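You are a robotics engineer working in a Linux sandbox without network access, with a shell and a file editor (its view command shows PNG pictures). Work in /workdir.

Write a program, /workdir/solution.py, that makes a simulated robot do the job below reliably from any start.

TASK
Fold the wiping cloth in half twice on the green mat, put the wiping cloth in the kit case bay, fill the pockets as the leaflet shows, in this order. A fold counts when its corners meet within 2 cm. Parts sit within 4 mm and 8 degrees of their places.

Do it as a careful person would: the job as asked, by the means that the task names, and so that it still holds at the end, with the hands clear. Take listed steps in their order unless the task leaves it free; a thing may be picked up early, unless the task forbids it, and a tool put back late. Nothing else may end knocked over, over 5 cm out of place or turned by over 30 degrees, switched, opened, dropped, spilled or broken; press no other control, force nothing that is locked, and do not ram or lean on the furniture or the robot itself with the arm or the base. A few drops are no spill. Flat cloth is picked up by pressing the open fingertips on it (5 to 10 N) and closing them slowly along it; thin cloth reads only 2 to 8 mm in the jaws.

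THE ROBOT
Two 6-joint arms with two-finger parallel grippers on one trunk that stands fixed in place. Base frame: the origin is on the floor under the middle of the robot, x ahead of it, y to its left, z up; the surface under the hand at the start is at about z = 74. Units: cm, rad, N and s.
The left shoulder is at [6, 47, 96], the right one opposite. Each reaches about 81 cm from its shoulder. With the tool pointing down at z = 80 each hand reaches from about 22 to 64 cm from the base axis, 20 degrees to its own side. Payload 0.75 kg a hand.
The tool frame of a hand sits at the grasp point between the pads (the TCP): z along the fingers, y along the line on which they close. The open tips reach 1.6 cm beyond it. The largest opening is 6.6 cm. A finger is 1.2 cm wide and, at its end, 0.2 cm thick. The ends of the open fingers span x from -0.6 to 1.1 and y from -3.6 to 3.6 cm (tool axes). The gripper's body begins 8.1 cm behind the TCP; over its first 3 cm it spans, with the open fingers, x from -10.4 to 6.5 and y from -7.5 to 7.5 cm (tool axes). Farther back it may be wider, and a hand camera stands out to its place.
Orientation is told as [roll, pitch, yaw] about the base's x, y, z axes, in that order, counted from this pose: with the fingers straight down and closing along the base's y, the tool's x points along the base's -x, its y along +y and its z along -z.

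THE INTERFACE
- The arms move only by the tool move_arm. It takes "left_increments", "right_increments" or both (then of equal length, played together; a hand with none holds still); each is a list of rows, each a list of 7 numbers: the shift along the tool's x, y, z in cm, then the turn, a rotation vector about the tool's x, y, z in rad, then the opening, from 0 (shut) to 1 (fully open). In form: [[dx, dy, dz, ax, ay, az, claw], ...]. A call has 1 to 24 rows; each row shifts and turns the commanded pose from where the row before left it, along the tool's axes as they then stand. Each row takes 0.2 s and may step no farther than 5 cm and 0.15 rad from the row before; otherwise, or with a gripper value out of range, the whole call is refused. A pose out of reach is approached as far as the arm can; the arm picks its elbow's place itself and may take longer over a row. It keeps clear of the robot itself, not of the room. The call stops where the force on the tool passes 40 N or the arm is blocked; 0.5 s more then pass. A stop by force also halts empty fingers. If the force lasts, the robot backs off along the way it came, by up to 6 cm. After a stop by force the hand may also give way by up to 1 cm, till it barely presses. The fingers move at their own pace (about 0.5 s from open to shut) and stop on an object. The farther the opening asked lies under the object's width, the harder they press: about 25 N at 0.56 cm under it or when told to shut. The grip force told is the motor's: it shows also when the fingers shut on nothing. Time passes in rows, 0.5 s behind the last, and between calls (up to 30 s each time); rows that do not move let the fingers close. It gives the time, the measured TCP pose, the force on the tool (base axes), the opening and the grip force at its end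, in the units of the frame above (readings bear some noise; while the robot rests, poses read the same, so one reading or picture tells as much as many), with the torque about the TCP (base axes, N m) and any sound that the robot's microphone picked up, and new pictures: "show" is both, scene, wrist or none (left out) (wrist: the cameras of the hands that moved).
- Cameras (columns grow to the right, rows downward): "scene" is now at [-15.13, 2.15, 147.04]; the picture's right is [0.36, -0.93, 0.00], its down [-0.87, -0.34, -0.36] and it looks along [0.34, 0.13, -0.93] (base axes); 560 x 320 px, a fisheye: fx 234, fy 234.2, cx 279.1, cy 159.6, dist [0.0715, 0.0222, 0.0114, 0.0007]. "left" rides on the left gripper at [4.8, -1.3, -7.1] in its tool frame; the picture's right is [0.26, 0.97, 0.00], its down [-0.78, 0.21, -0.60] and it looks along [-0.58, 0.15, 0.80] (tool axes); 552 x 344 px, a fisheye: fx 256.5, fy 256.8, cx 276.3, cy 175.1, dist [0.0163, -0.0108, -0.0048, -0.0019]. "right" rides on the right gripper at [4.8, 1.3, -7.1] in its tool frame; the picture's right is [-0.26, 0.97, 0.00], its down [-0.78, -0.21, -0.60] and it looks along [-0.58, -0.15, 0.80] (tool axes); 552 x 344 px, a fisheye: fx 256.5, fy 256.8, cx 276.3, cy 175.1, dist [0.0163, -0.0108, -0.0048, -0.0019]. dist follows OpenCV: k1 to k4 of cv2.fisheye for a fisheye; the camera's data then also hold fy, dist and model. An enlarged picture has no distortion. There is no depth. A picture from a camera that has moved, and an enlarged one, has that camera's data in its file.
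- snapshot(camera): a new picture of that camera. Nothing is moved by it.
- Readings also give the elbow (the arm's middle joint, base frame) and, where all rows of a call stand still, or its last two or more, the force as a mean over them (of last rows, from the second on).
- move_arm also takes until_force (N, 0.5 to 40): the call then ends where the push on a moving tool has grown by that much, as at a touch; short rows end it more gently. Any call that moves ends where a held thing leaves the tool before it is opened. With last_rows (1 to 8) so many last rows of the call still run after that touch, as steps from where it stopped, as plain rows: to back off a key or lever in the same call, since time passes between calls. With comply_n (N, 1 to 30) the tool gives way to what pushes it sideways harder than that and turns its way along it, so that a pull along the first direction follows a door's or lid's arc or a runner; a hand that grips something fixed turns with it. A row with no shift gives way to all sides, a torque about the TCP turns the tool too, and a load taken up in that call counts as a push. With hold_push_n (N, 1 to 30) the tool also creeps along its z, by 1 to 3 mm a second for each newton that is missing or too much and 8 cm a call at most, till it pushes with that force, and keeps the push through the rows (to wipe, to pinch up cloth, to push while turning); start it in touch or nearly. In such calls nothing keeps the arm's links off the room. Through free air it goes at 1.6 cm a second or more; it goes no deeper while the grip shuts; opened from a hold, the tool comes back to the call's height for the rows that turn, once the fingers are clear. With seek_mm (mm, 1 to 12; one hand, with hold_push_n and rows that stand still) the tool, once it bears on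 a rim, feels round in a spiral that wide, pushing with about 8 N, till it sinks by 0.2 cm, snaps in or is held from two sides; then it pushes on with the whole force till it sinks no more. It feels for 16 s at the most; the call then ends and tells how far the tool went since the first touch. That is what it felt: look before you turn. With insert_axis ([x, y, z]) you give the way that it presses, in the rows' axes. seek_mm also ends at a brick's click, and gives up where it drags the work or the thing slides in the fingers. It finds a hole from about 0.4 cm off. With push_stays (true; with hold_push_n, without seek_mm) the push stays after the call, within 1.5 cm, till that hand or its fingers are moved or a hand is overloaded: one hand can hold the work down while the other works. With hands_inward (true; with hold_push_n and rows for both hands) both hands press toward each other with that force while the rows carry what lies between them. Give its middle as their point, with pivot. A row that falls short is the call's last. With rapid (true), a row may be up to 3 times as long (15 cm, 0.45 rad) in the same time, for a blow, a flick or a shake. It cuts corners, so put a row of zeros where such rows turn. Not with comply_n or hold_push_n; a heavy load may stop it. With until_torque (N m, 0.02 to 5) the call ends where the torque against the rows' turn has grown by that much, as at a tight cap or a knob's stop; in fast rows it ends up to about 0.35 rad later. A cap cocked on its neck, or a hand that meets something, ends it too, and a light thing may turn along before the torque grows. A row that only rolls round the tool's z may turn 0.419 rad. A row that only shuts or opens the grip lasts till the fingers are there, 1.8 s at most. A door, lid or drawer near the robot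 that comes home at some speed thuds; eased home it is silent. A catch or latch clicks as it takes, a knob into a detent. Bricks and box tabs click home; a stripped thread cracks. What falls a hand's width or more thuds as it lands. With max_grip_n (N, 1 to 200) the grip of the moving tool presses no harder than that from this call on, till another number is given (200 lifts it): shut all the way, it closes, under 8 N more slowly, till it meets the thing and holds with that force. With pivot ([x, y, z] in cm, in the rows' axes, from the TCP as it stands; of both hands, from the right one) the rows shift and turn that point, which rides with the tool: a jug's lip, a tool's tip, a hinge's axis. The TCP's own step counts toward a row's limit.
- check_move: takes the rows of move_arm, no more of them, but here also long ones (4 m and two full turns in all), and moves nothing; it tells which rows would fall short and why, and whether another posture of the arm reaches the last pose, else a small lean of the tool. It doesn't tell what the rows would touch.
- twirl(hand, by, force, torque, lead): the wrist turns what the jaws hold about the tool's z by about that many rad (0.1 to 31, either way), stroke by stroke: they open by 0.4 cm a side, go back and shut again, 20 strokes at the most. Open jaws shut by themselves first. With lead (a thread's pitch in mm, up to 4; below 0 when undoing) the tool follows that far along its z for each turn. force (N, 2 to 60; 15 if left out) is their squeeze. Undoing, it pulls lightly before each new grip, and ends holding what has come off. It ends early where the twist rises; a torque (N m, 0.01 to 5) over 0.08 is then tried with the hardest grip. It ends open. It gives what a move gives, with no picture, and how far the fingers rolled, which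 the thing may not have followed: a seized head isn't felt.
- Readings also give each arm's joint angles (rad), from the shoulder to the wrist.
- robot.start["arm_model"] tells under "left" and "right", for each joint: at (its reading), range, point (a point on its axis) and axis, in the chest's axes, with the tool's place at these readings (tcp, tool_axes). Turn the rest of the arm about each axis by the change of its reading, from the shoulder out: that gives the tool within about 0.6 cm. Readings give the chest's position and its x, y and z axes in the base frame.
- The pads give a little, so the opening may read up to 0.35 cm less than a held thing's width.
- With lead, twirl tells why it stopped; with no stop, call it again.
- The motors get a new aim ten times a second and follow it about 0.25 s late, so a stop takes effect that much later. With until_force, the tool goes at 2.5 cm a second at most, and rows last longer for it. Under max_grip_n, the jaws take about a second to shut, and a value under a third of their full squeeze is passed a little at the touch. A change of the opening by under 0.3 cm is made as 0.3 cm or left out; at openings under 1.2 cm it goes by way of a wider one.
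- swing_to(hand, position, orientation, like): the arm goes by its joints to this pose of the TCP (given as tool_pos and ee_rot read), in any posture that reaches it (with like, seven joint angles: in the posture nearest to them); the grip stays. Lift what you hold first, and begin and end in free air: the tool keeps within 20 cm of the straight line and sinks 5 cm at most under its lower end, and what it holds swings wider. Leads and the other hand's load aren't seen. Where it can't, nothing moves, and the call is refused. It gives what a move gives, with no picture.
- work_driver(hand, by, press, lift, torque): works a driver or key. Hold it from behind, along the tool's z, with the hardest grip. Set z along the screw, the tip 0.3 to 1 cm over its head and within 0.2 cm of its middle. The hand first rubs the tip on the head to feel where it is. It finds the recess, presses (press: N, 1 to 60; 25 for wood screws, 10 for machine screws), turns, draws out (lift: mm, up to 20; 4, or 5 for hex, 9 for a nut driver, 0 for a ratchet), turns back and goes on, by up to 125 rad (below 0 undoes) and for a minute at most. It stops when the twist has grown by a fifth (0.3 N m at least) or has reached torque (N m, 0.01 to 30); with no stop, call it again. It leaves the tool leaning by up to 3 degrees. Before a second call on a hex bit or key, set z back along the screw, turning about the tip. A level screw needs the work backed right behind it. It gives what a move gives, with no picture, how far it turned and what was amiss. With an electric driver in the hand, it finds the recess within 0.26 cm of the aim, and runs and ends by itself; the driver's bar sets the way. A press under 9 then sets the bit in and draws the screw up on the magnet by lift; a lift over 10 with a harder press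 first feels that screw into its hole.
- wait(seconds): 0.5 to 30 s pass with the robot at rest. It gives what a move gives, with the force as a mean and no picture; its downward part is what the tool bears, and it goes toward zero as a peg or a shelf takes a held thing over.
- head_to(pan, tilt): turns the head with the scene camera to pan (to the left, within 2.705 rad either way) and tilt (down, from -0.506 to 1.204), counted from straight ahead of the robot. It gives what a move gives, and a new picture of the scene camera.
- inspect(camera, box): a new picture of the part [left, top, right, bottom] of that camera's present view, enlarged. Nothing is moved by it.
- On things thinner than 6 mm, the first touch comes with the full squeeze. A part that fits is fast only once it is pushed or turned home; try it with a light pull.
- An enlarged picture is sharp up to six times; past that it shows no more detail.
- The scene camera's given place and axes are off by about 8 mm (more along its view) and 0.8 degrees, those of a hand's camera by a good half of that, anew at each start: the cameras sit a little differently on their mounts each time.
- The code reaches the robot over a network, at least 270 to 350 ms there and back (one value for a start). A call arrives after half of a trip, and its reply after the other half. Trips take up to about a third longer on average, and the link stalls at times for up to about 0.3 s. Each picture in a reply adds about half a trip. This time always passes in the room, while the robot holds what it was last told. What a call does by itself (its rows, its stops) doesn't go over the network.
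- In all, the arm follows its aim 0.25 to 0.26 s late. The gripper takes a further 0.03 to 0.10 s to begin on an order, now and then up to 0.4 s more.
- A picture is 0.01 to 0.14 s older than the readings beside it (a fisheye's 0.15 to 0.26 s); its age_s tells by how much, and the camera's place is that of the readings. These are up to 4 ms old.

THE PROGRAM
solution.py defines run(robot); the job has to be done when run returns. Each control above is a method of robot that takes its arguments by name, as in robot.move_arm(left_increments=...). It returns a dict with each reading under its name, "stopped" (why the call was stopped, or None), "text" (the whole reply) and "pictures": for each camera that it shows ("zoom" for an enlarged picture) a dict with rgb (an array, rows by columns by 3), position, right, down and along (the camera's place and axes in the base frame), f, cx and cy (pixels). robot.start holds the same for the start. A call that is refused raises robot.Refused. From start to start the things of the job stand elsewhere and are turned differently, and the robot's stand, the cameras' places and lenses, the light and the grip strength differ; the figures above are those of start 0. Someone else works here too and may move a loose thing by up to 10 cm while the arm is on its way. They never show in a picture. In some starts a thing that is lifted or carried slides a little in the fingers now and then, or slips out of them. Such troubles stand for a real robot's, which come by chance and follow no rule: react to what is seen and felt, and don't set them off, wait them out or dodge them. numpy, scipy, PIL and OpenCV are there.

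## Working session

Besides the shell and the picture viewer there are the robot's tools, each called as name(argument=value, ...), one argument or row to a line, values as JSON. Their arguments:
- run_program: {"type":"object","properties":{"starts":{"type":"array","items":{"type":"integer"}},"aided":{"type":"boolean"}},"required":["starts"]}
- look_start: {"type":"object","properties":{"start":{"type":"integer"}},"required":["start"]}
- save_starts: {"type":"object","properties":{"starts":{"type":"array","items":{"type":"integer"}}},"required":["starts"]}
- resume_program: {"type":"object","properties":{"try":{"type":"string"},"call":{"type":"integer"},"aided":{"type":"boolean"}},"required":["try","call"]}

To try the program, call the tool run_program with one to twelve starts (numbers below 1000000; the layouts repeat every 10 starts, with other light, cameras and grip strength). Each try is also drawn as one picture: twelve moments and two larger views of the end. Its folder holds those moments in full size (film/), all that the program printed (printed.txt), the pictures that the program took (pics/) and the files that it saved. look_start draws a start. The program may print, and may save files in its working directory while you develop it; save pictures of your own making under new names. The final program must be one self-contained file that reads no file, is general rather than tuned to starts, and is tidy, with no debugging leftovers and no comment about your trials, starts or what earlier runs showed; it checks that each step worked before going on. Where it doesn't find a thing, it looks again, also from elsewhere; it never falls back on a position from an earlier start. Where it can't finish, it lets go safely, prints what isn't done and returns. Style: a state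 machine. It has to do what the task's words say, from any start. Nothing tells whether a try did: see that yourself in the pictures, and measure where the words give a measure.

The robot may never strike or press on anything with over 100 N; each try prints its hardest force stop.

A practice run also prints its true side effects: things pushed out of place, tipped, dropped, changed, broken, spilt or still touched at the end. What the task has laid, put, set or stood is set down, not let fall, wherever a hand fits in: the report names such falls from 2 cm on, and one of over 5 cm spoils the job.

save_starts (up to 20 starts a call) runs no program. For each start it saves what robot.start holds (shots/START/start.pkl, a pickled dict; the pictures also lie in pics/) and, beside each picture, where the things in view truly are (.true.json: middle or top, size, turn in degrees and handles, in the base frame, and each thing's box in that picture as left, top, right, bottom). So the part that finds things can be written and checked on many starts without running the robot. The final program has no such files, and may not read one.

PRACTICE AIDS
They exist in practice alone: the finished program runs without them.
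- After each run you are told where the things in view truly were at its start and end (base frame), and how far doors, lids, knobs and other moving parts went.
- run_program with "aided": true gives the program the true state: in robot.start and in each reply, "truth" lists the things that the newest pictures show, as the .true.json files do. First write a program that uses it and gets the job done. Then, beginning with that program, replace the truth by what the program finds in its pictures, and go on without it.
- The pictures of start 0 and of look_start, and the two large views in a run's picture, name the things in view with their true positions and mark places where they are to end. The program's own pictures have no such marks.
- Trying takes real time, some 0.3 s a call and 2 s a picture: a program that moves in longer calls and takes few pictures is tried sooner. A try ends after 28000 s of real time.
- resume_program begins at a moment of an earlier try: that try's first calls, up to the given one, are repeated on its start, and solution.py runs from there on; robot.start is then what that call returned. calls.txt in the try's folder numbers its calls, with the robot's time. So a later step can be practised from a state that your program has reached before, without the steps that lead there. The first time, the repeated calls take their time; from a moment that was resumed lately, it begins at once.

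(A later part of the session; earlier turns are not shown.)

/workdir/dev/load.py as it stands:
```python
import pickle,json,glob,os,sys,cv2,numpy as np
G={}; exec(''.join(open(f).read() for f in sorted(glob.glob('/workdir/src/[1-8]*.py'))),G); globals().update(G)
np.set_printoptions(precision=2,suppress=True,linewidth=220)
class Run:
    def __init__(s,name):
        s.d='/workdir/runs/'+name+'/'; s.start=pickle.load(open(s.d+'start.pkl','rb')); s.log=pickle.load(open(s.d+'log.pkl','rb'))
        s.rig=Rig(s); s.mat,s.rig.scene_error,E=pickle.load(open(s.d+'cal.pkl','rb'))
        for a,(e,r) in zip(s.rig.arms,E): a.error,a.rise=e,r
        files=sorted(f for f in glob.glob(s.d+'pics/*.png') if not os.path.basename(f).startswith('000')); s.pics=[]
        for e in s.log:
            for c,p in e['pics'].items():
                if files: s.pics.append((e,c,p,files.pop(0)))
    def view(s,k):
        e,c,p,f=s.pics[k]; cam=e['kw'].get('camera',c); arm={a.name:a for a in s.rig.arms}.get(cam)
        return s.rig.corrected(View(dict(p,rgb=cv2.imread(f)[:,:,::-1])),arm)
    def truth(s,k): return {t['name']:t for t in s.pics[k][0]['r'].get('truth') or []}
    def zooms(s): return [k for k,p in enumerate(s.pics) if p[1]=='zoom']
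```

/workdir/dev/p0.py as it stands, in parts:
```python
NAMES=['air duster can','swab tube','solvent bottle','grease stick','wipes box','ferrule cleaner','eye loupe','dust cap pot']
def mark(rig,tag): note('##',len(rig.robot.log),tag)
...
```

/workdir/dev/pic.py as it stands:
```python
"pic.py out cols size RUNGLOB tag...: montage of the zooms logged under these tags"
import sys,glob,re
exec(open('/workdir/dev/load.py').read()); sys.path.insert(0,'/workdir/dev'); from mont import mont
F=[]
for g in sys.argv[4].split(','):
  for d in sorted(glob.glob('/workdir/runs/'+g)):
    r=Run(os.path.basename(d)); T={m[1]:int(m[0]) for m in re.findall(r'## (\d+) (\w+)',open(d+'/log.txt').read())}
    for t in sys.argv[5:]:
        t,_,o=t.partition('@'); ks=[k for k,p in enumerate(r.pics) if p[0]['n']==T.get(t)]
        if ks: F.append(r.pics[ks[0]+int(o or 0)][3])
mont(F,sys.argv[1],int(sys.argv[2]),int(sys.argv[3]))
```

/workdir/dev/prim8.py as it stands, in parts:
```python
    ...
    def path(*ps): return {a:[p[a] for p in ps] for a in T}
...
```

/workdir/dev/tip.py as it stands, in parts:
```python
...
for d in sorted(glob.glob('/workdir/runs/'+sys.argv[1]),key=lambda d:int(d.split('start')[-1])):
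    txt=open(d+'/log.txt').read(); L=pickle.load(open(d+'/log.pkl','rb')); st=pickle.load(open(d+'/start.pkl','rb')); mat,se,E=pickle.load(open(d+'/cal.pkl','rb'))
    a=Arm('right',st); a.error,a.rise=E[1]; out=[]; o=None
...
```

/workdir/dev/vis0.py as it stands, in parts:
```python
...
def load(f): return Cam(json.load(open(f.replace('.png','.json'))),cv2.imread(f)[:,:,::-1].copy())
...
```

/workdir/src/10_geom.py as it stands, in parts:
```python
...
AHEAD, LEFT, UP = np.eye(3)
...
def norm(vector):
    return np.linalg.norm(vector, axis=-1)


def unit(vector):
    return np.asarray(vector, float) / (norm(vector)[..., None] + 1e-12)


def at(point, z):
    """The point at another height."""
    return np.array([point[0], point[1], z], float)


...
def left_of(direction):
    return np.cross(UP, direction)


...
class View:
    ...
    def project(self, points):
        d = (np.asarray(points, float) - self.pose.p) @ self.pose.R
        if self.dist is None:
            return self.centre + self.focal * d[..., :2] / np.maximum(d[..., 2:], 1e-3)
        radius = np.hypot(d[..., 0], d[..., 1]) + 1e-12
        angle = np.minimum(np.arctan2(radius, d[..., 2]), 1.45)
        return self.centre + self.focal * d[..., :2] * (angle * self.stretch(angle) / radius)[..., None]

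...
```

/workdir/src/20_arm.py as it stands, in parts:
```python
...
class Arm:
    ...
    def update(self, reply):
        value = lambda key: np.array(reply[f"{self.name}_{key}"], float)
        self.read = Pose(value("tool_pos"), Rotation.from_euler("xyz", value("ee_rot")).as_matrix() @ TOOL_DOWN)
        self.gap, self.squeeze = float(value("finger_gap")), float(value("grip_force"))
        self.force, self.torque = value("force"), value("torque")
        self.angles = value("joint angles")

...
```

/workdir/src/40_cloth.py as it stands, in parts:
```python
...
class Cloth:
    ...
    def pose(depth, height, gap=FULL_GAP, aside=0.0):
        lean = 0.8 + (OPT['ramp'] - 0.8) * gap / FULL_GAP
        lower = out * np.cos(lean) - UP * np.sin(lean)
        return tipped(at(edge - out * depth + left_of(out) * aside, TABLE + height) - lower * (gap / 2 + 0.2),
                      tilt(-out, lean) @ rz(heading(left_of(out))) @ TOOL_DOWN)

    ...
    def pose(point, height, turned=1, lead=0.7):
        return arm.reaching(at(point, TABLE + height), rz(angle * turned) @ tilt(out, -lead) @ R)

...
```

View /workdir/view/a.png

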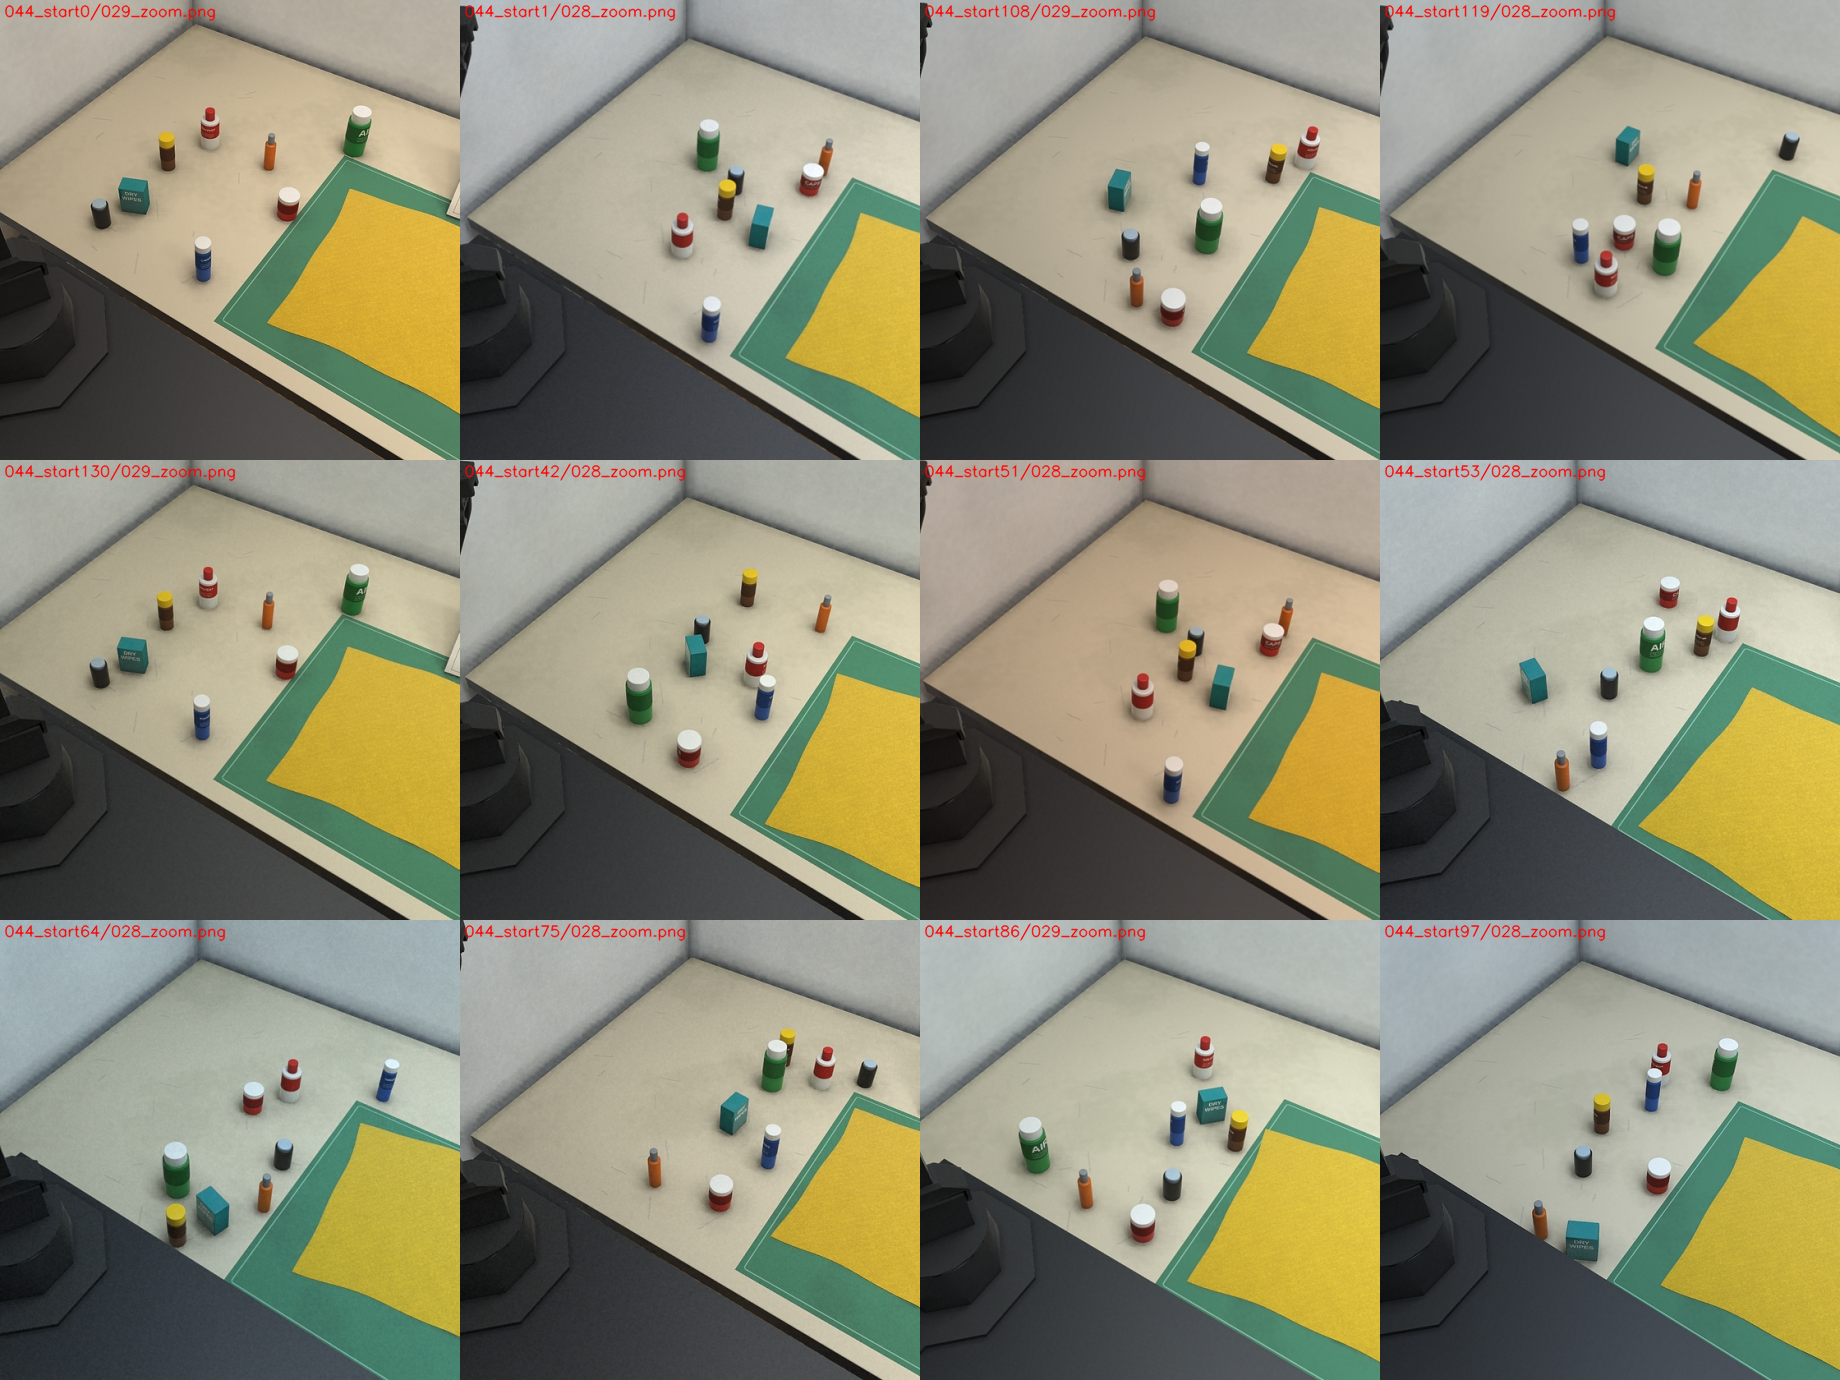

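View /workdir/view/b.png

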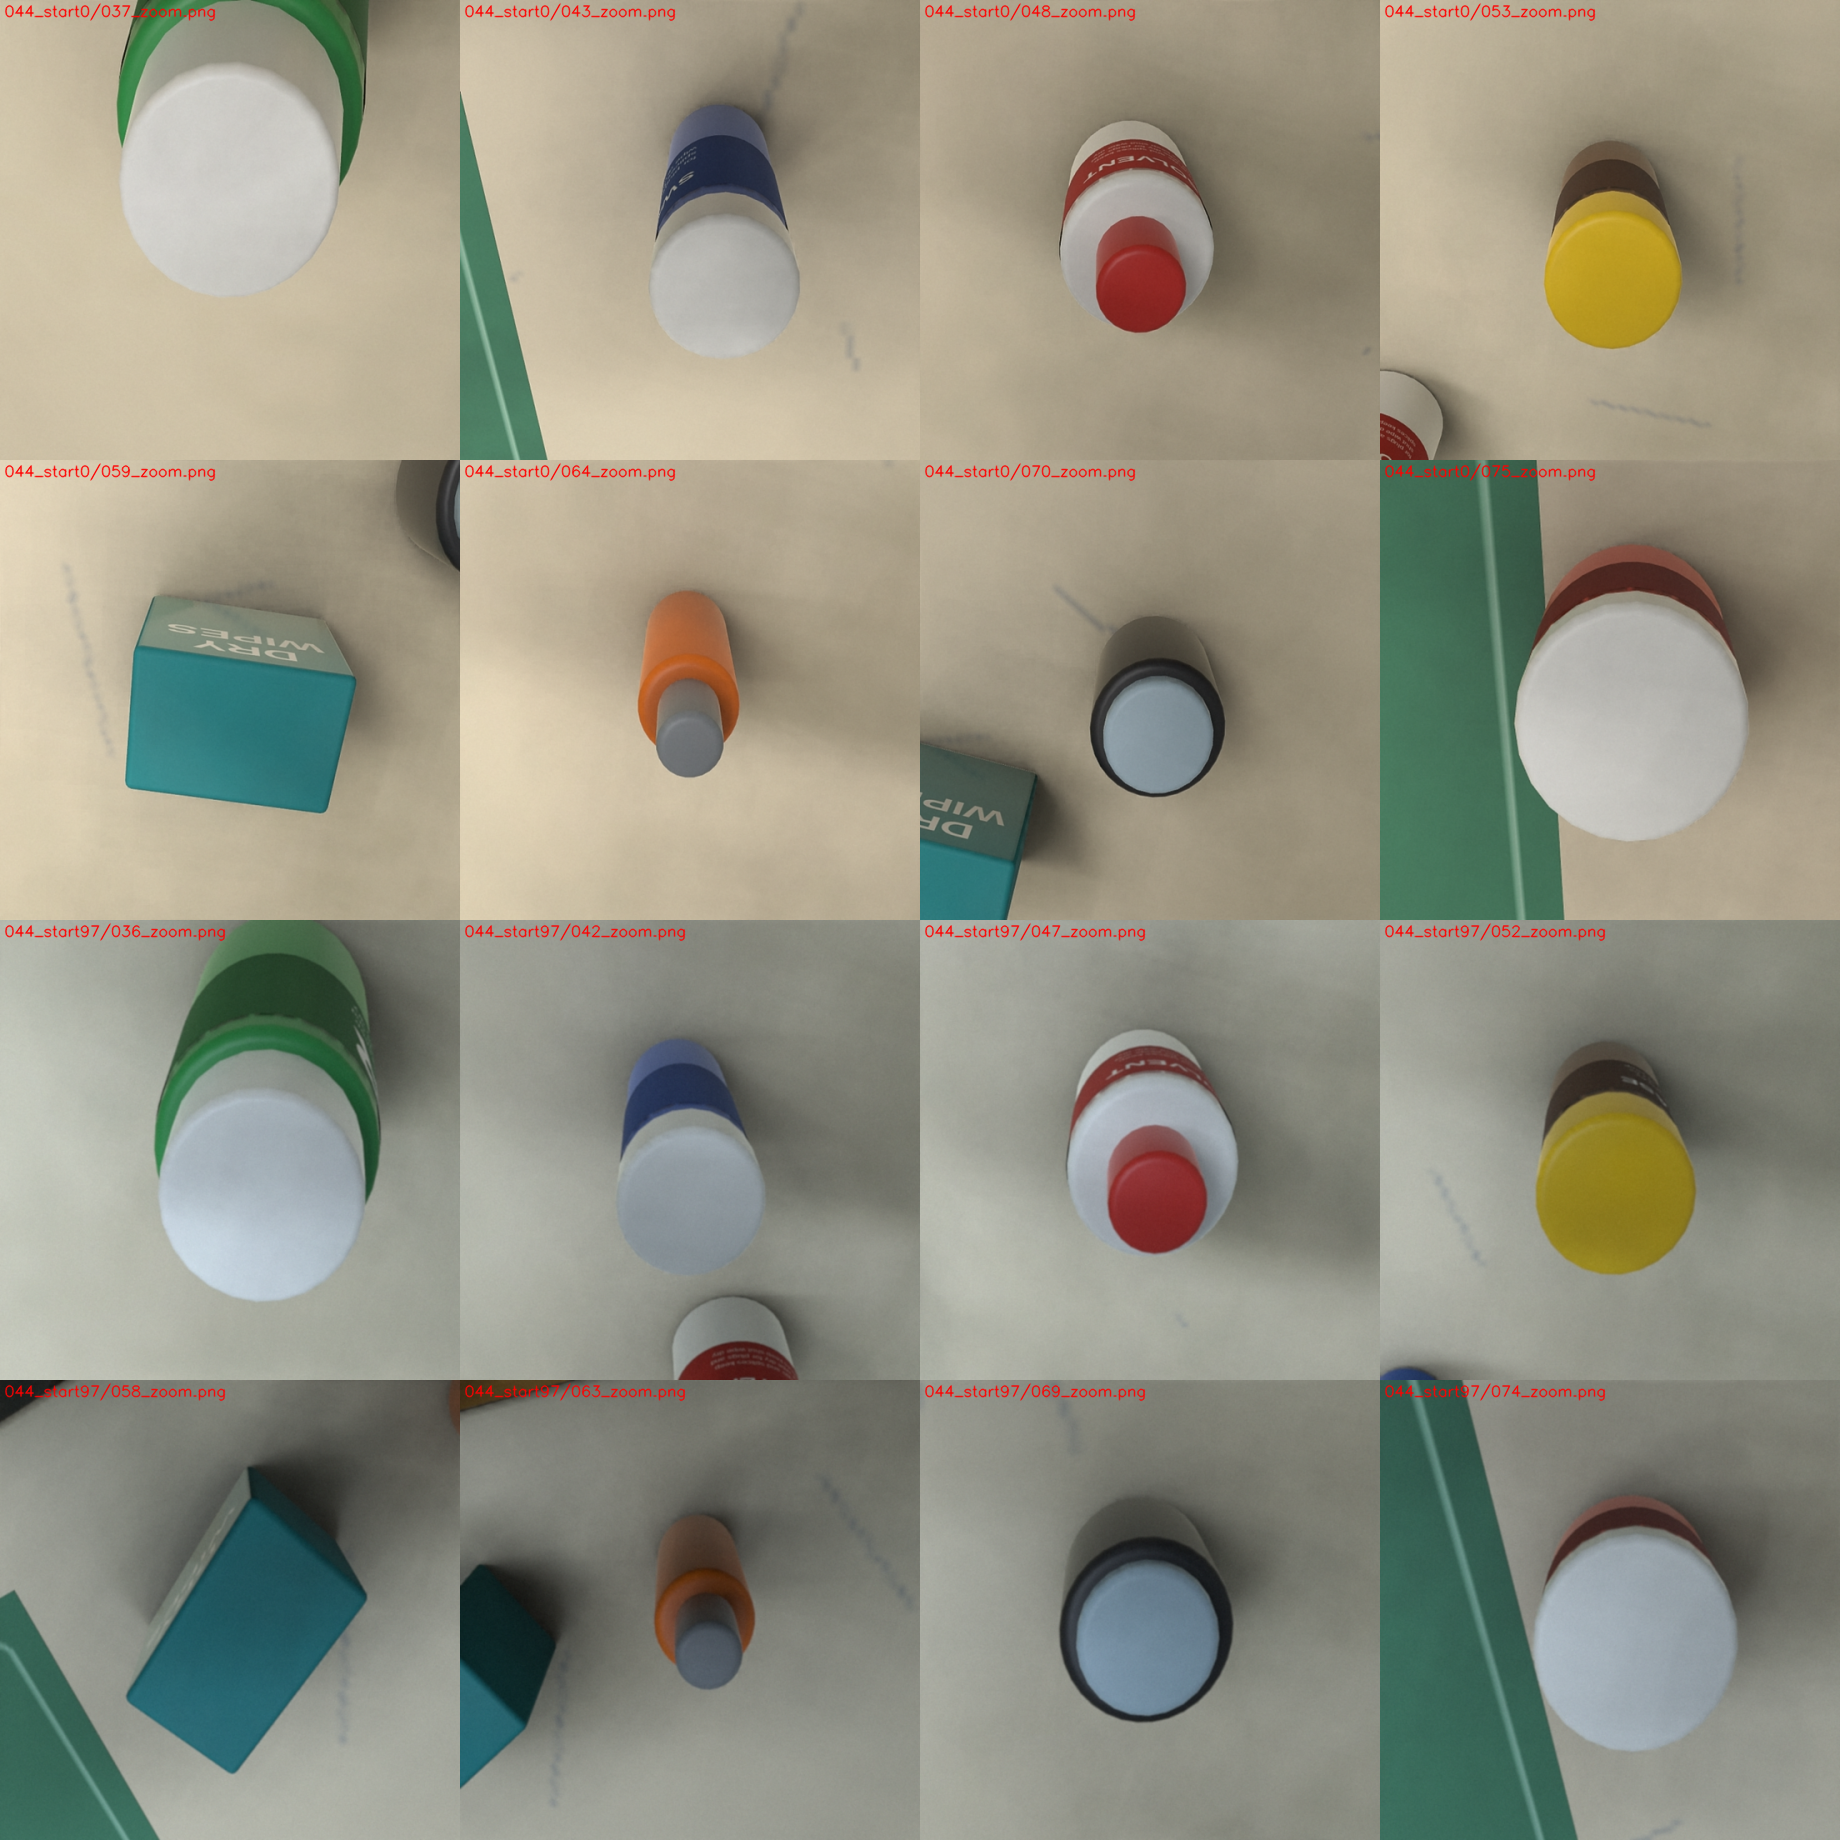

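```bash
cd /workdir && python3 dev/pic.py view/a.png 2 700 '044_start0,044_start1' hand0 hand1; grep -A3 hand runs/044_start[01]/log.txt | cut -c1-200;  python3 dev/pic.py view/b.png 3 600 '044_start0,044_start42,044_start75' R0 R3 R5
```

```text
runs/044_start0/log.txt:   !! 29 move_arm None ['left hand out of reach, approached as far as the arm can: row 17 (row 17: the arm is stretched; short by 0.6 cm and 0.0 rad)']
runs/044_start0/log.txt-## 30 L0
runs/044_start0/log.txt-## 31 Z0
runs/044_start0/log.txt-## 32 R0
runs/044_start0/log.txt:   !! 33 move_arm None ['left hand out of reach, approached as far as the arm can: row 1 (row 1: the arm is stretched; short by 3.7 cm and 0.0 rad)']
runs/044_start0/log.txt-## 35 L1
runs/044_start0/log.txt-## 36 Z1
runs/044_start0/log.txt-## 39 L2
--
runs/044_start0/log.txt:## 66 hand0
runs/044_start0/log.txt-Pose(p=array([ 34.19,   7.46, 108.05]), R=array([[-0.02, -1.  , -0.01],
runs/044_start0/log.txt-       [-0.01, -0.01,  1.  ],
runs/044_start0/log.txt-       [-1.  ,  0.02, -0.01]]))
runs/044_start0/log.txt:## 68 hand1
runs/044_start0/log.txt-Pose(p=array([ 34.84,   8.19, 108.02]), R=array([[-1.  , -0.  ,  0.01],
runs/044_start0/log.txt-       [ 0.01,  0.02,  1.  ],
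runs/044_start0/log.txt-       [-0.  ,  1.  , -0.02]]))
--
runs/044_start1/log.txt:   !! 22 move_arm stopped in row 18 (left hand): the force on the tool passed its limit at 40 N (the readings are from after the stop); the commanded pose is now the measured o
runs/044_start1/log.txt-## 24 all
runs/044_start1/log.txt-## 25 near
runs/044_start1/log.txt-## 26 far
--
runs/044_start1/log.txt:   !! 51 move_arm None ['left hand out of reach, approached as far as the arm can: row 8 (row 8: the arm is stretched; short by 0.8 cm and 0.017 rad)']
runs/044_start1/log.txt-## 52 L5
runs/044_start1/log.txt-## 53 Z5
runs/044_start1/log.txt-## 54 R5
runs/044_start1/log.txt:   !! 55 move_arm None ['left hand out of reach, approached as far as the arm can: row 1 (row 1: the arm is stretched; short by 1.7 cm and 0.0 rad)']
runs/044_start1/log.txt-## 57 L6
runs/044_start1/log.txt-## 58 Z6
runs/044_start1/log.txt-## 61 L7
--
runs/044_start1/log.txt:## 66 hand0
runs/044_start1/log.txt-Pose(p=array([ 34.18,   7.63, 108.29]), R=array([[ 0.03, -1.  , -0.02],
runs/044_start1/log.txt-       [-0.03, -0.02,  1.  ],
runs/044_start1/log.txt-       [-1.  , -0.03, -0.03]]))
runs/044_start1/log.txt:   !! 67 move_arm None ['right hand out of reach, approached as far as the arm can: row 7 (row 7: joint 6 at its end (1 is at the shoulder); short by 0.2 cm and 0.07 rad)']
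runs/044_start1/log.txt:## 68 hand1
runs/044_start1/log.txt-Pose(p=array([ 34.49,   8.11, 108.34]), R=array([[ 0.8 , -0.6 , -0.02],
runs/044_start1/log.txt-       [ 0.01, -0.03,  1.  ],
runs/044_start1/log.txt-       [-0.6 , -0.8 , -0.02]]))
```

View /workdir/view/a.png

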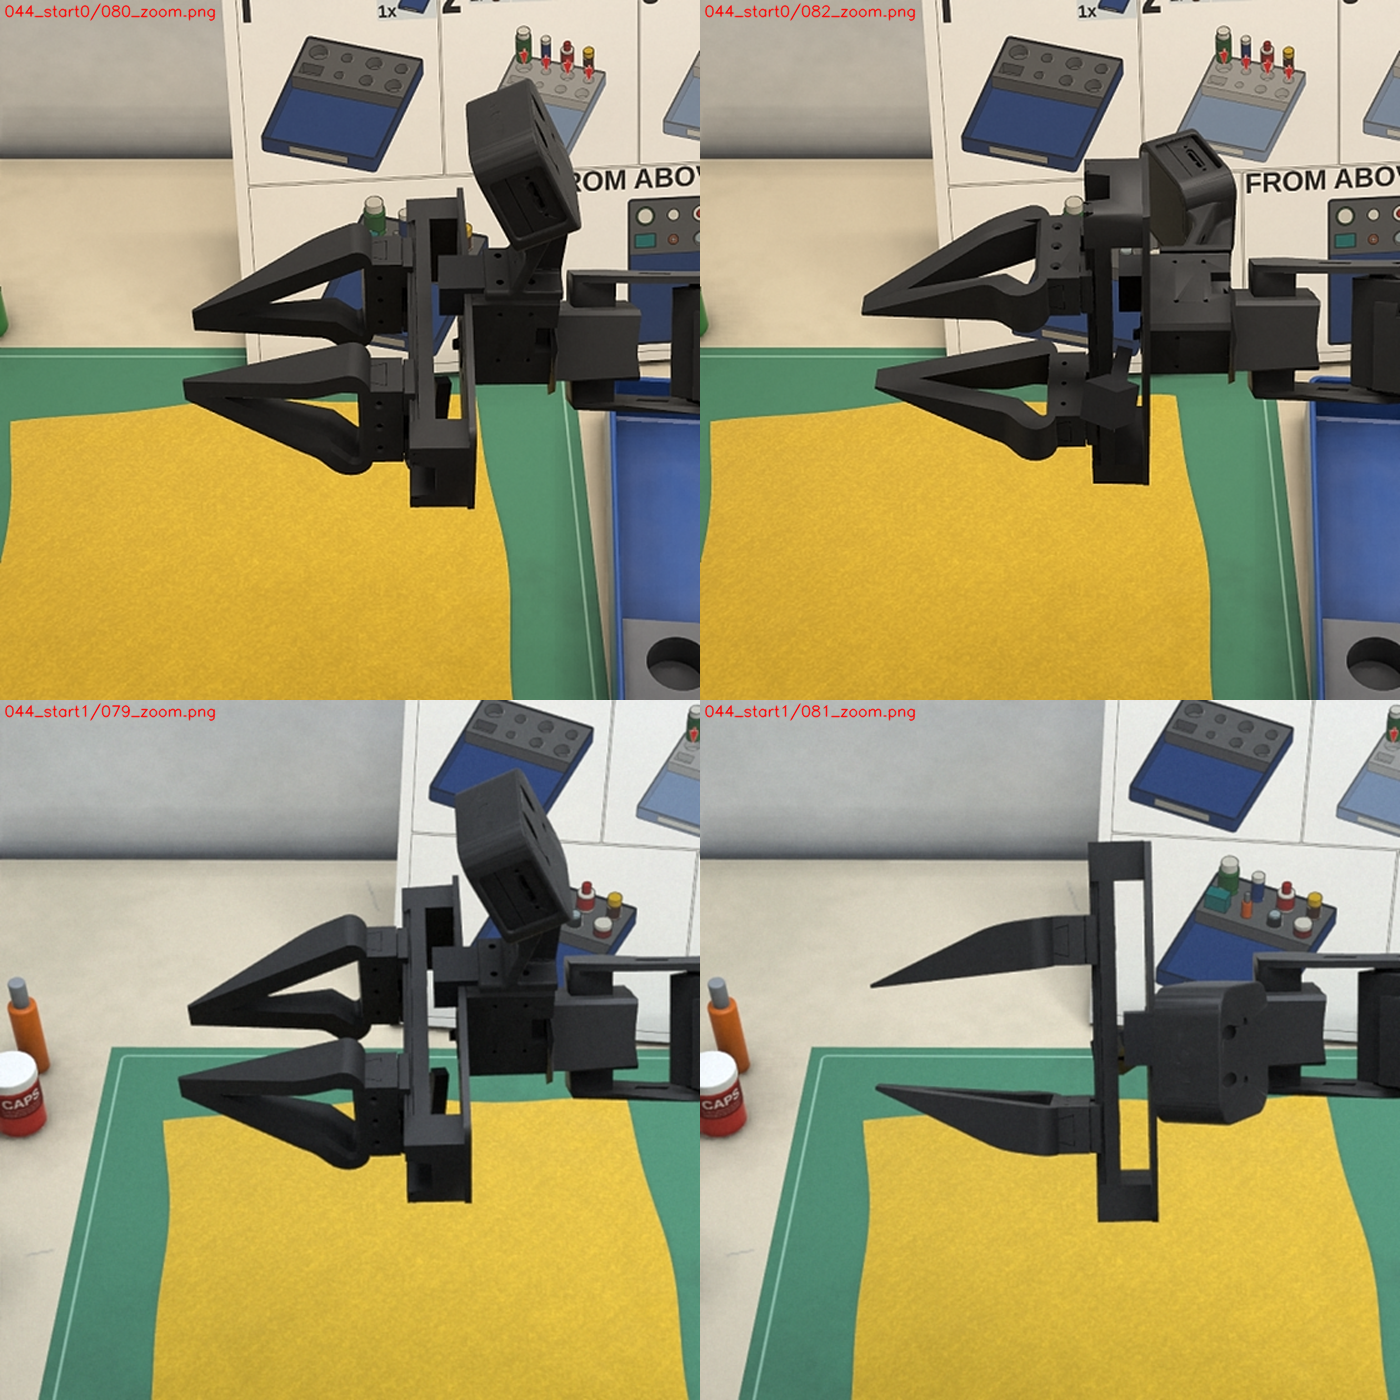

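View /workdir/view/b.png

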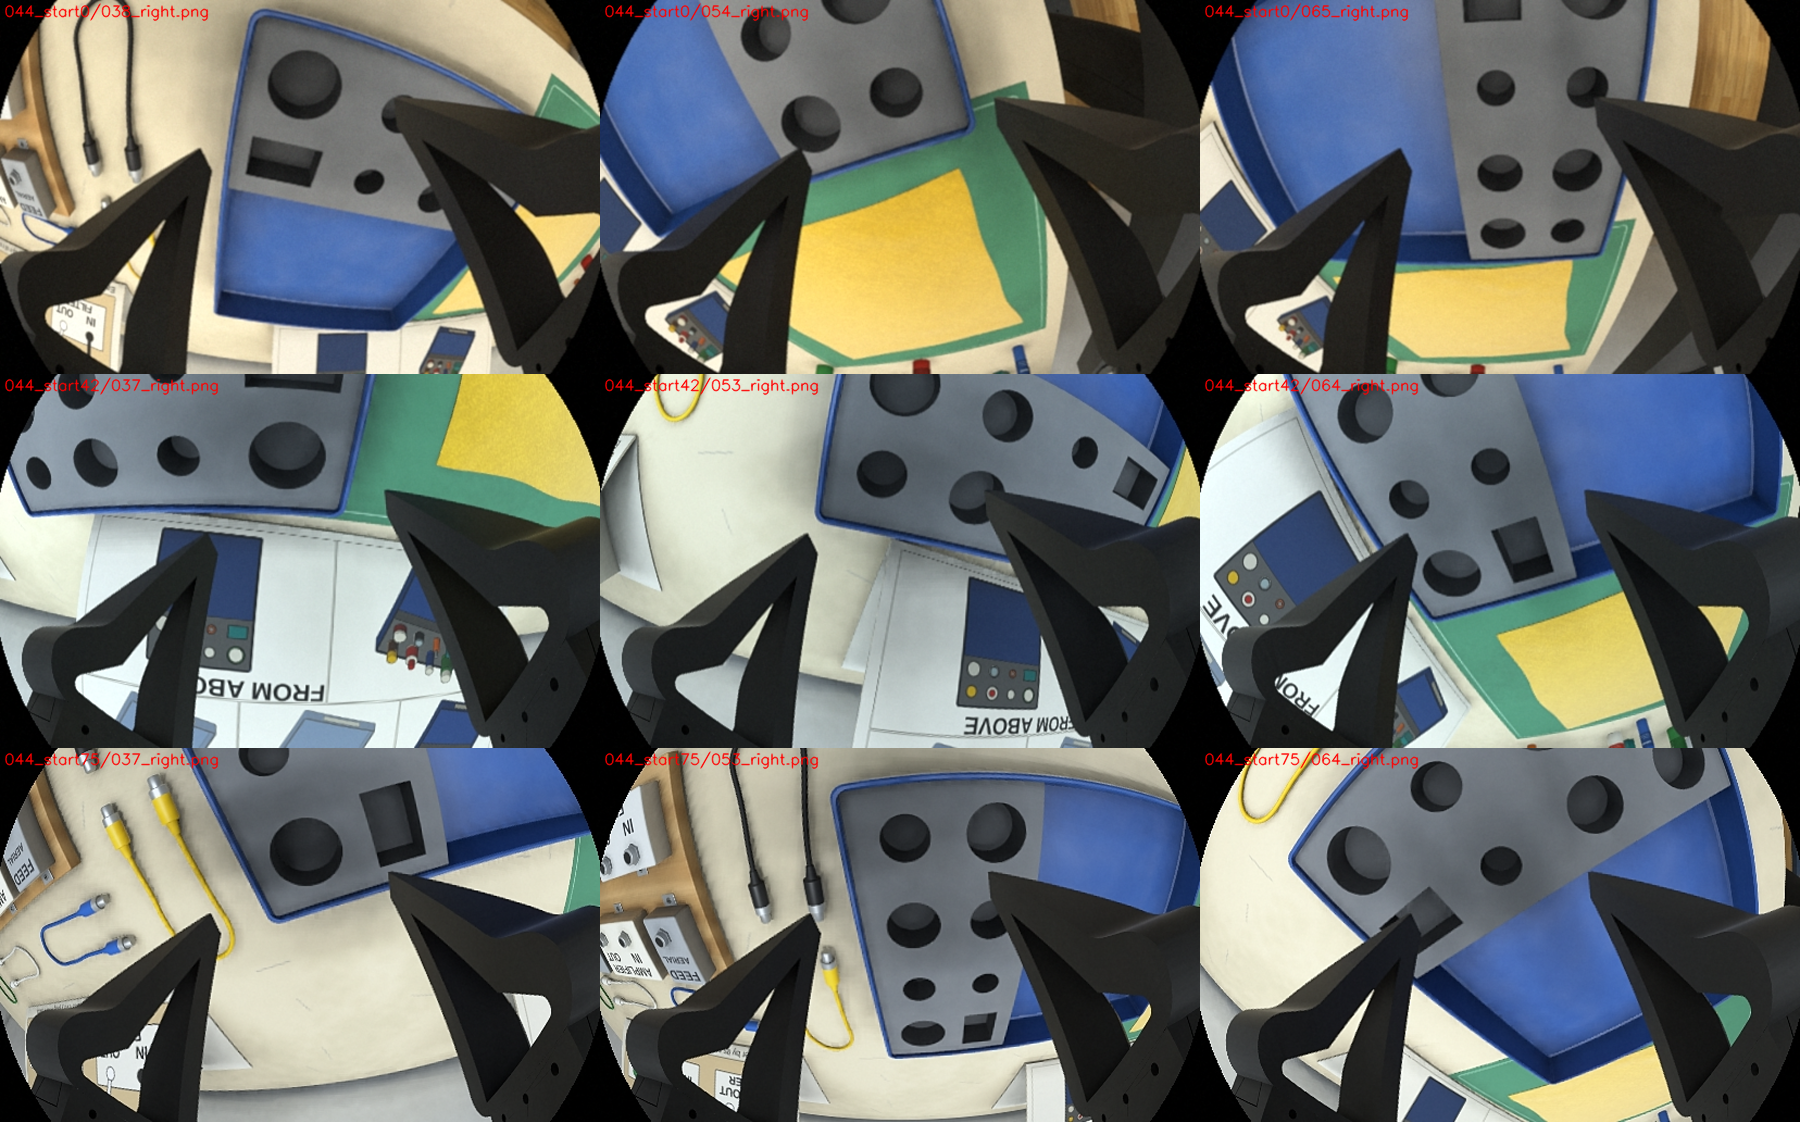

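```bash
cd /workdir && cat >> dev/load.py <<'E'
import re
NAMES=['air duster can','swab tube','solvent bottle','grease stick','wipes box','ferrule cleaner','eye loupe','dust cap pot']
def tagged(r,tag,off=0):
    T={m[1]:int(m[0]) for m in re.findall(r'## (\d+) (\S+)',open(r.d+'log.txt').read())}
    ks=[k for k,p in enumerate(r.pics) if p[0]['n']==T.get(tag)]
    return ks[0]+off if ks else None
def runs(g): return [Run(os.path.basename(d)) for d in sorted(glob.glob('/workdir/runs/'+g)) if os.path.exists(d+'/log.pkl')]
def alltruth(r,n=1e9):
    T={}
    for rep in [r.start]+[e['r'] for e in r.log if e['n']<=n]: T.update({t['name']:t for t in rep.get('truth') or []})
    return T
def bgr(v): return np.ascontiguousarray(np.clip(v.rgb[...,::-1],0,255).astype(np.uint8))
def dots(im,px,col=(0,0,255),r=1):
    for p in np.asarray(px).reshape(-1,2):
        if abs(p).max()<3000: cv2.circle(im,(int(round(p[0]*8)),int(round(p[1]*8))),int(r*8),col,-1,cv2.LINE_AA,3)
    return im
def grid(ims,cols,out='/workdir/view/a.png',size=None):
    ims=[cv2.resize(i,(size,int(size*i.shape[0]/i.shape[1])),interpolation=cv2.INTER_AREA) if size else i for i in ims]
    h=max(i.shape[0] for i in ims); w=max(i.shape[1] for i in ims)
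    ims=[np.pad(i,((0,h-i.shape[0]),(0,w-i.shape[1]),(0,0))) for i in ims]
    while len(ims)%cols: ims.append(ims[0]*0)
    cv2.imwrite(out,np.vstack([np.hstack(ims[i:i+cols]) for i in range(0,len(ims),cols)]))
def label(im,t,y=16): cv2.putText(im,str(t),(3,y),0,.55,(0,0,255),1,cv2.LINE_AA); return im
E
cat > /tmp/a.py <<'E'
exec(open('/workdir/dev/load.py').read())
# side-on rectified crops of parts, cm grid
ims=[]
for name in ('044_start108','044_start53','044_start86'):
    r=Run(name); T=alltruth(r)
    for n in NAMES:
        p=at(T[n]['centre'],74); v=r.view(tagged(r,'near' if p[0]<49 else 'far'))
        e=unit(at(v.pose.p-p,0)); f=left_of(e); s=.025
        a,b=np.meshgrid(np.arange(-3,3,s),np.arange(12.5,-3,-s))
        px=v.project(p+a[...,None]*f+b[...,None]*UP).astype(np.float32); im=cv2.remap(bgr(v),px[...,0],px[...,1],cv2.INTER_CUBIC)
        for z in range(-2,12): cv2.line(im,(0,int((12.5-z)/s)),(8,int((12.5-z)/s)),(0,0,255))
        d=v.pose.p-p; label(im,'%.2f'%(d[2]/norm(d[:2]))); ims.append(im)
grid(ims,8)
ims=[]
for name,tag in (('044_start0','hand0'),('044_start0','hand1'),('044_start1','hand0'),('044_start1','hand1')):
    r=Run(name); k=tagged(r,tag); v=r.view(k); A=r.rig.right; A.update(r.log[r.pics[k][0]['n']-2]['r']); P=A.pose; gap=A.gap
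    pts=[]
    for d in np.arange(0,9.8,.5):
        w=min(.6+.4*d,3.4); 
        for s in (1,-1):
            pts+=[[x,s*y,1.6-d] for x in (-w,w) for y in (gap/2+.08*d,gap/2+min(.25+.4*d,2.6))]
    box=lambda a,b:[[x,y,z] for x in (a[0],b[0]) for y in (a[1],b[1]) for z in (a[2],b[2])]
    im=cv2.resize(bgr(v),None,fx=1.6,fy=1.6,interpolation=cv2.INTER_CUBIC); pr=lambda q:(v.project(P.p+np.array(q)@P.R.T)+.5)*1.6-.5
    dots(im,pr(pts),r=1.5); dots(im,pr(box((-2.2,-7.5,-8.1),(2.2,7.5,-11))),(0,255,0),3); dots(im,pr(box((-10.4,-2.6,-9.5),(-3,2.6,-15))),(255,0,0),3); dots(im,pr(box((3,0,-7.1),(6.5,2.6,-10.5))),(255,0,255),3); ims.append(im)
grid(ims,2,'/workdir/view/b.png')
E
python3 /tmp/a.py
```

```text
(no output)
```

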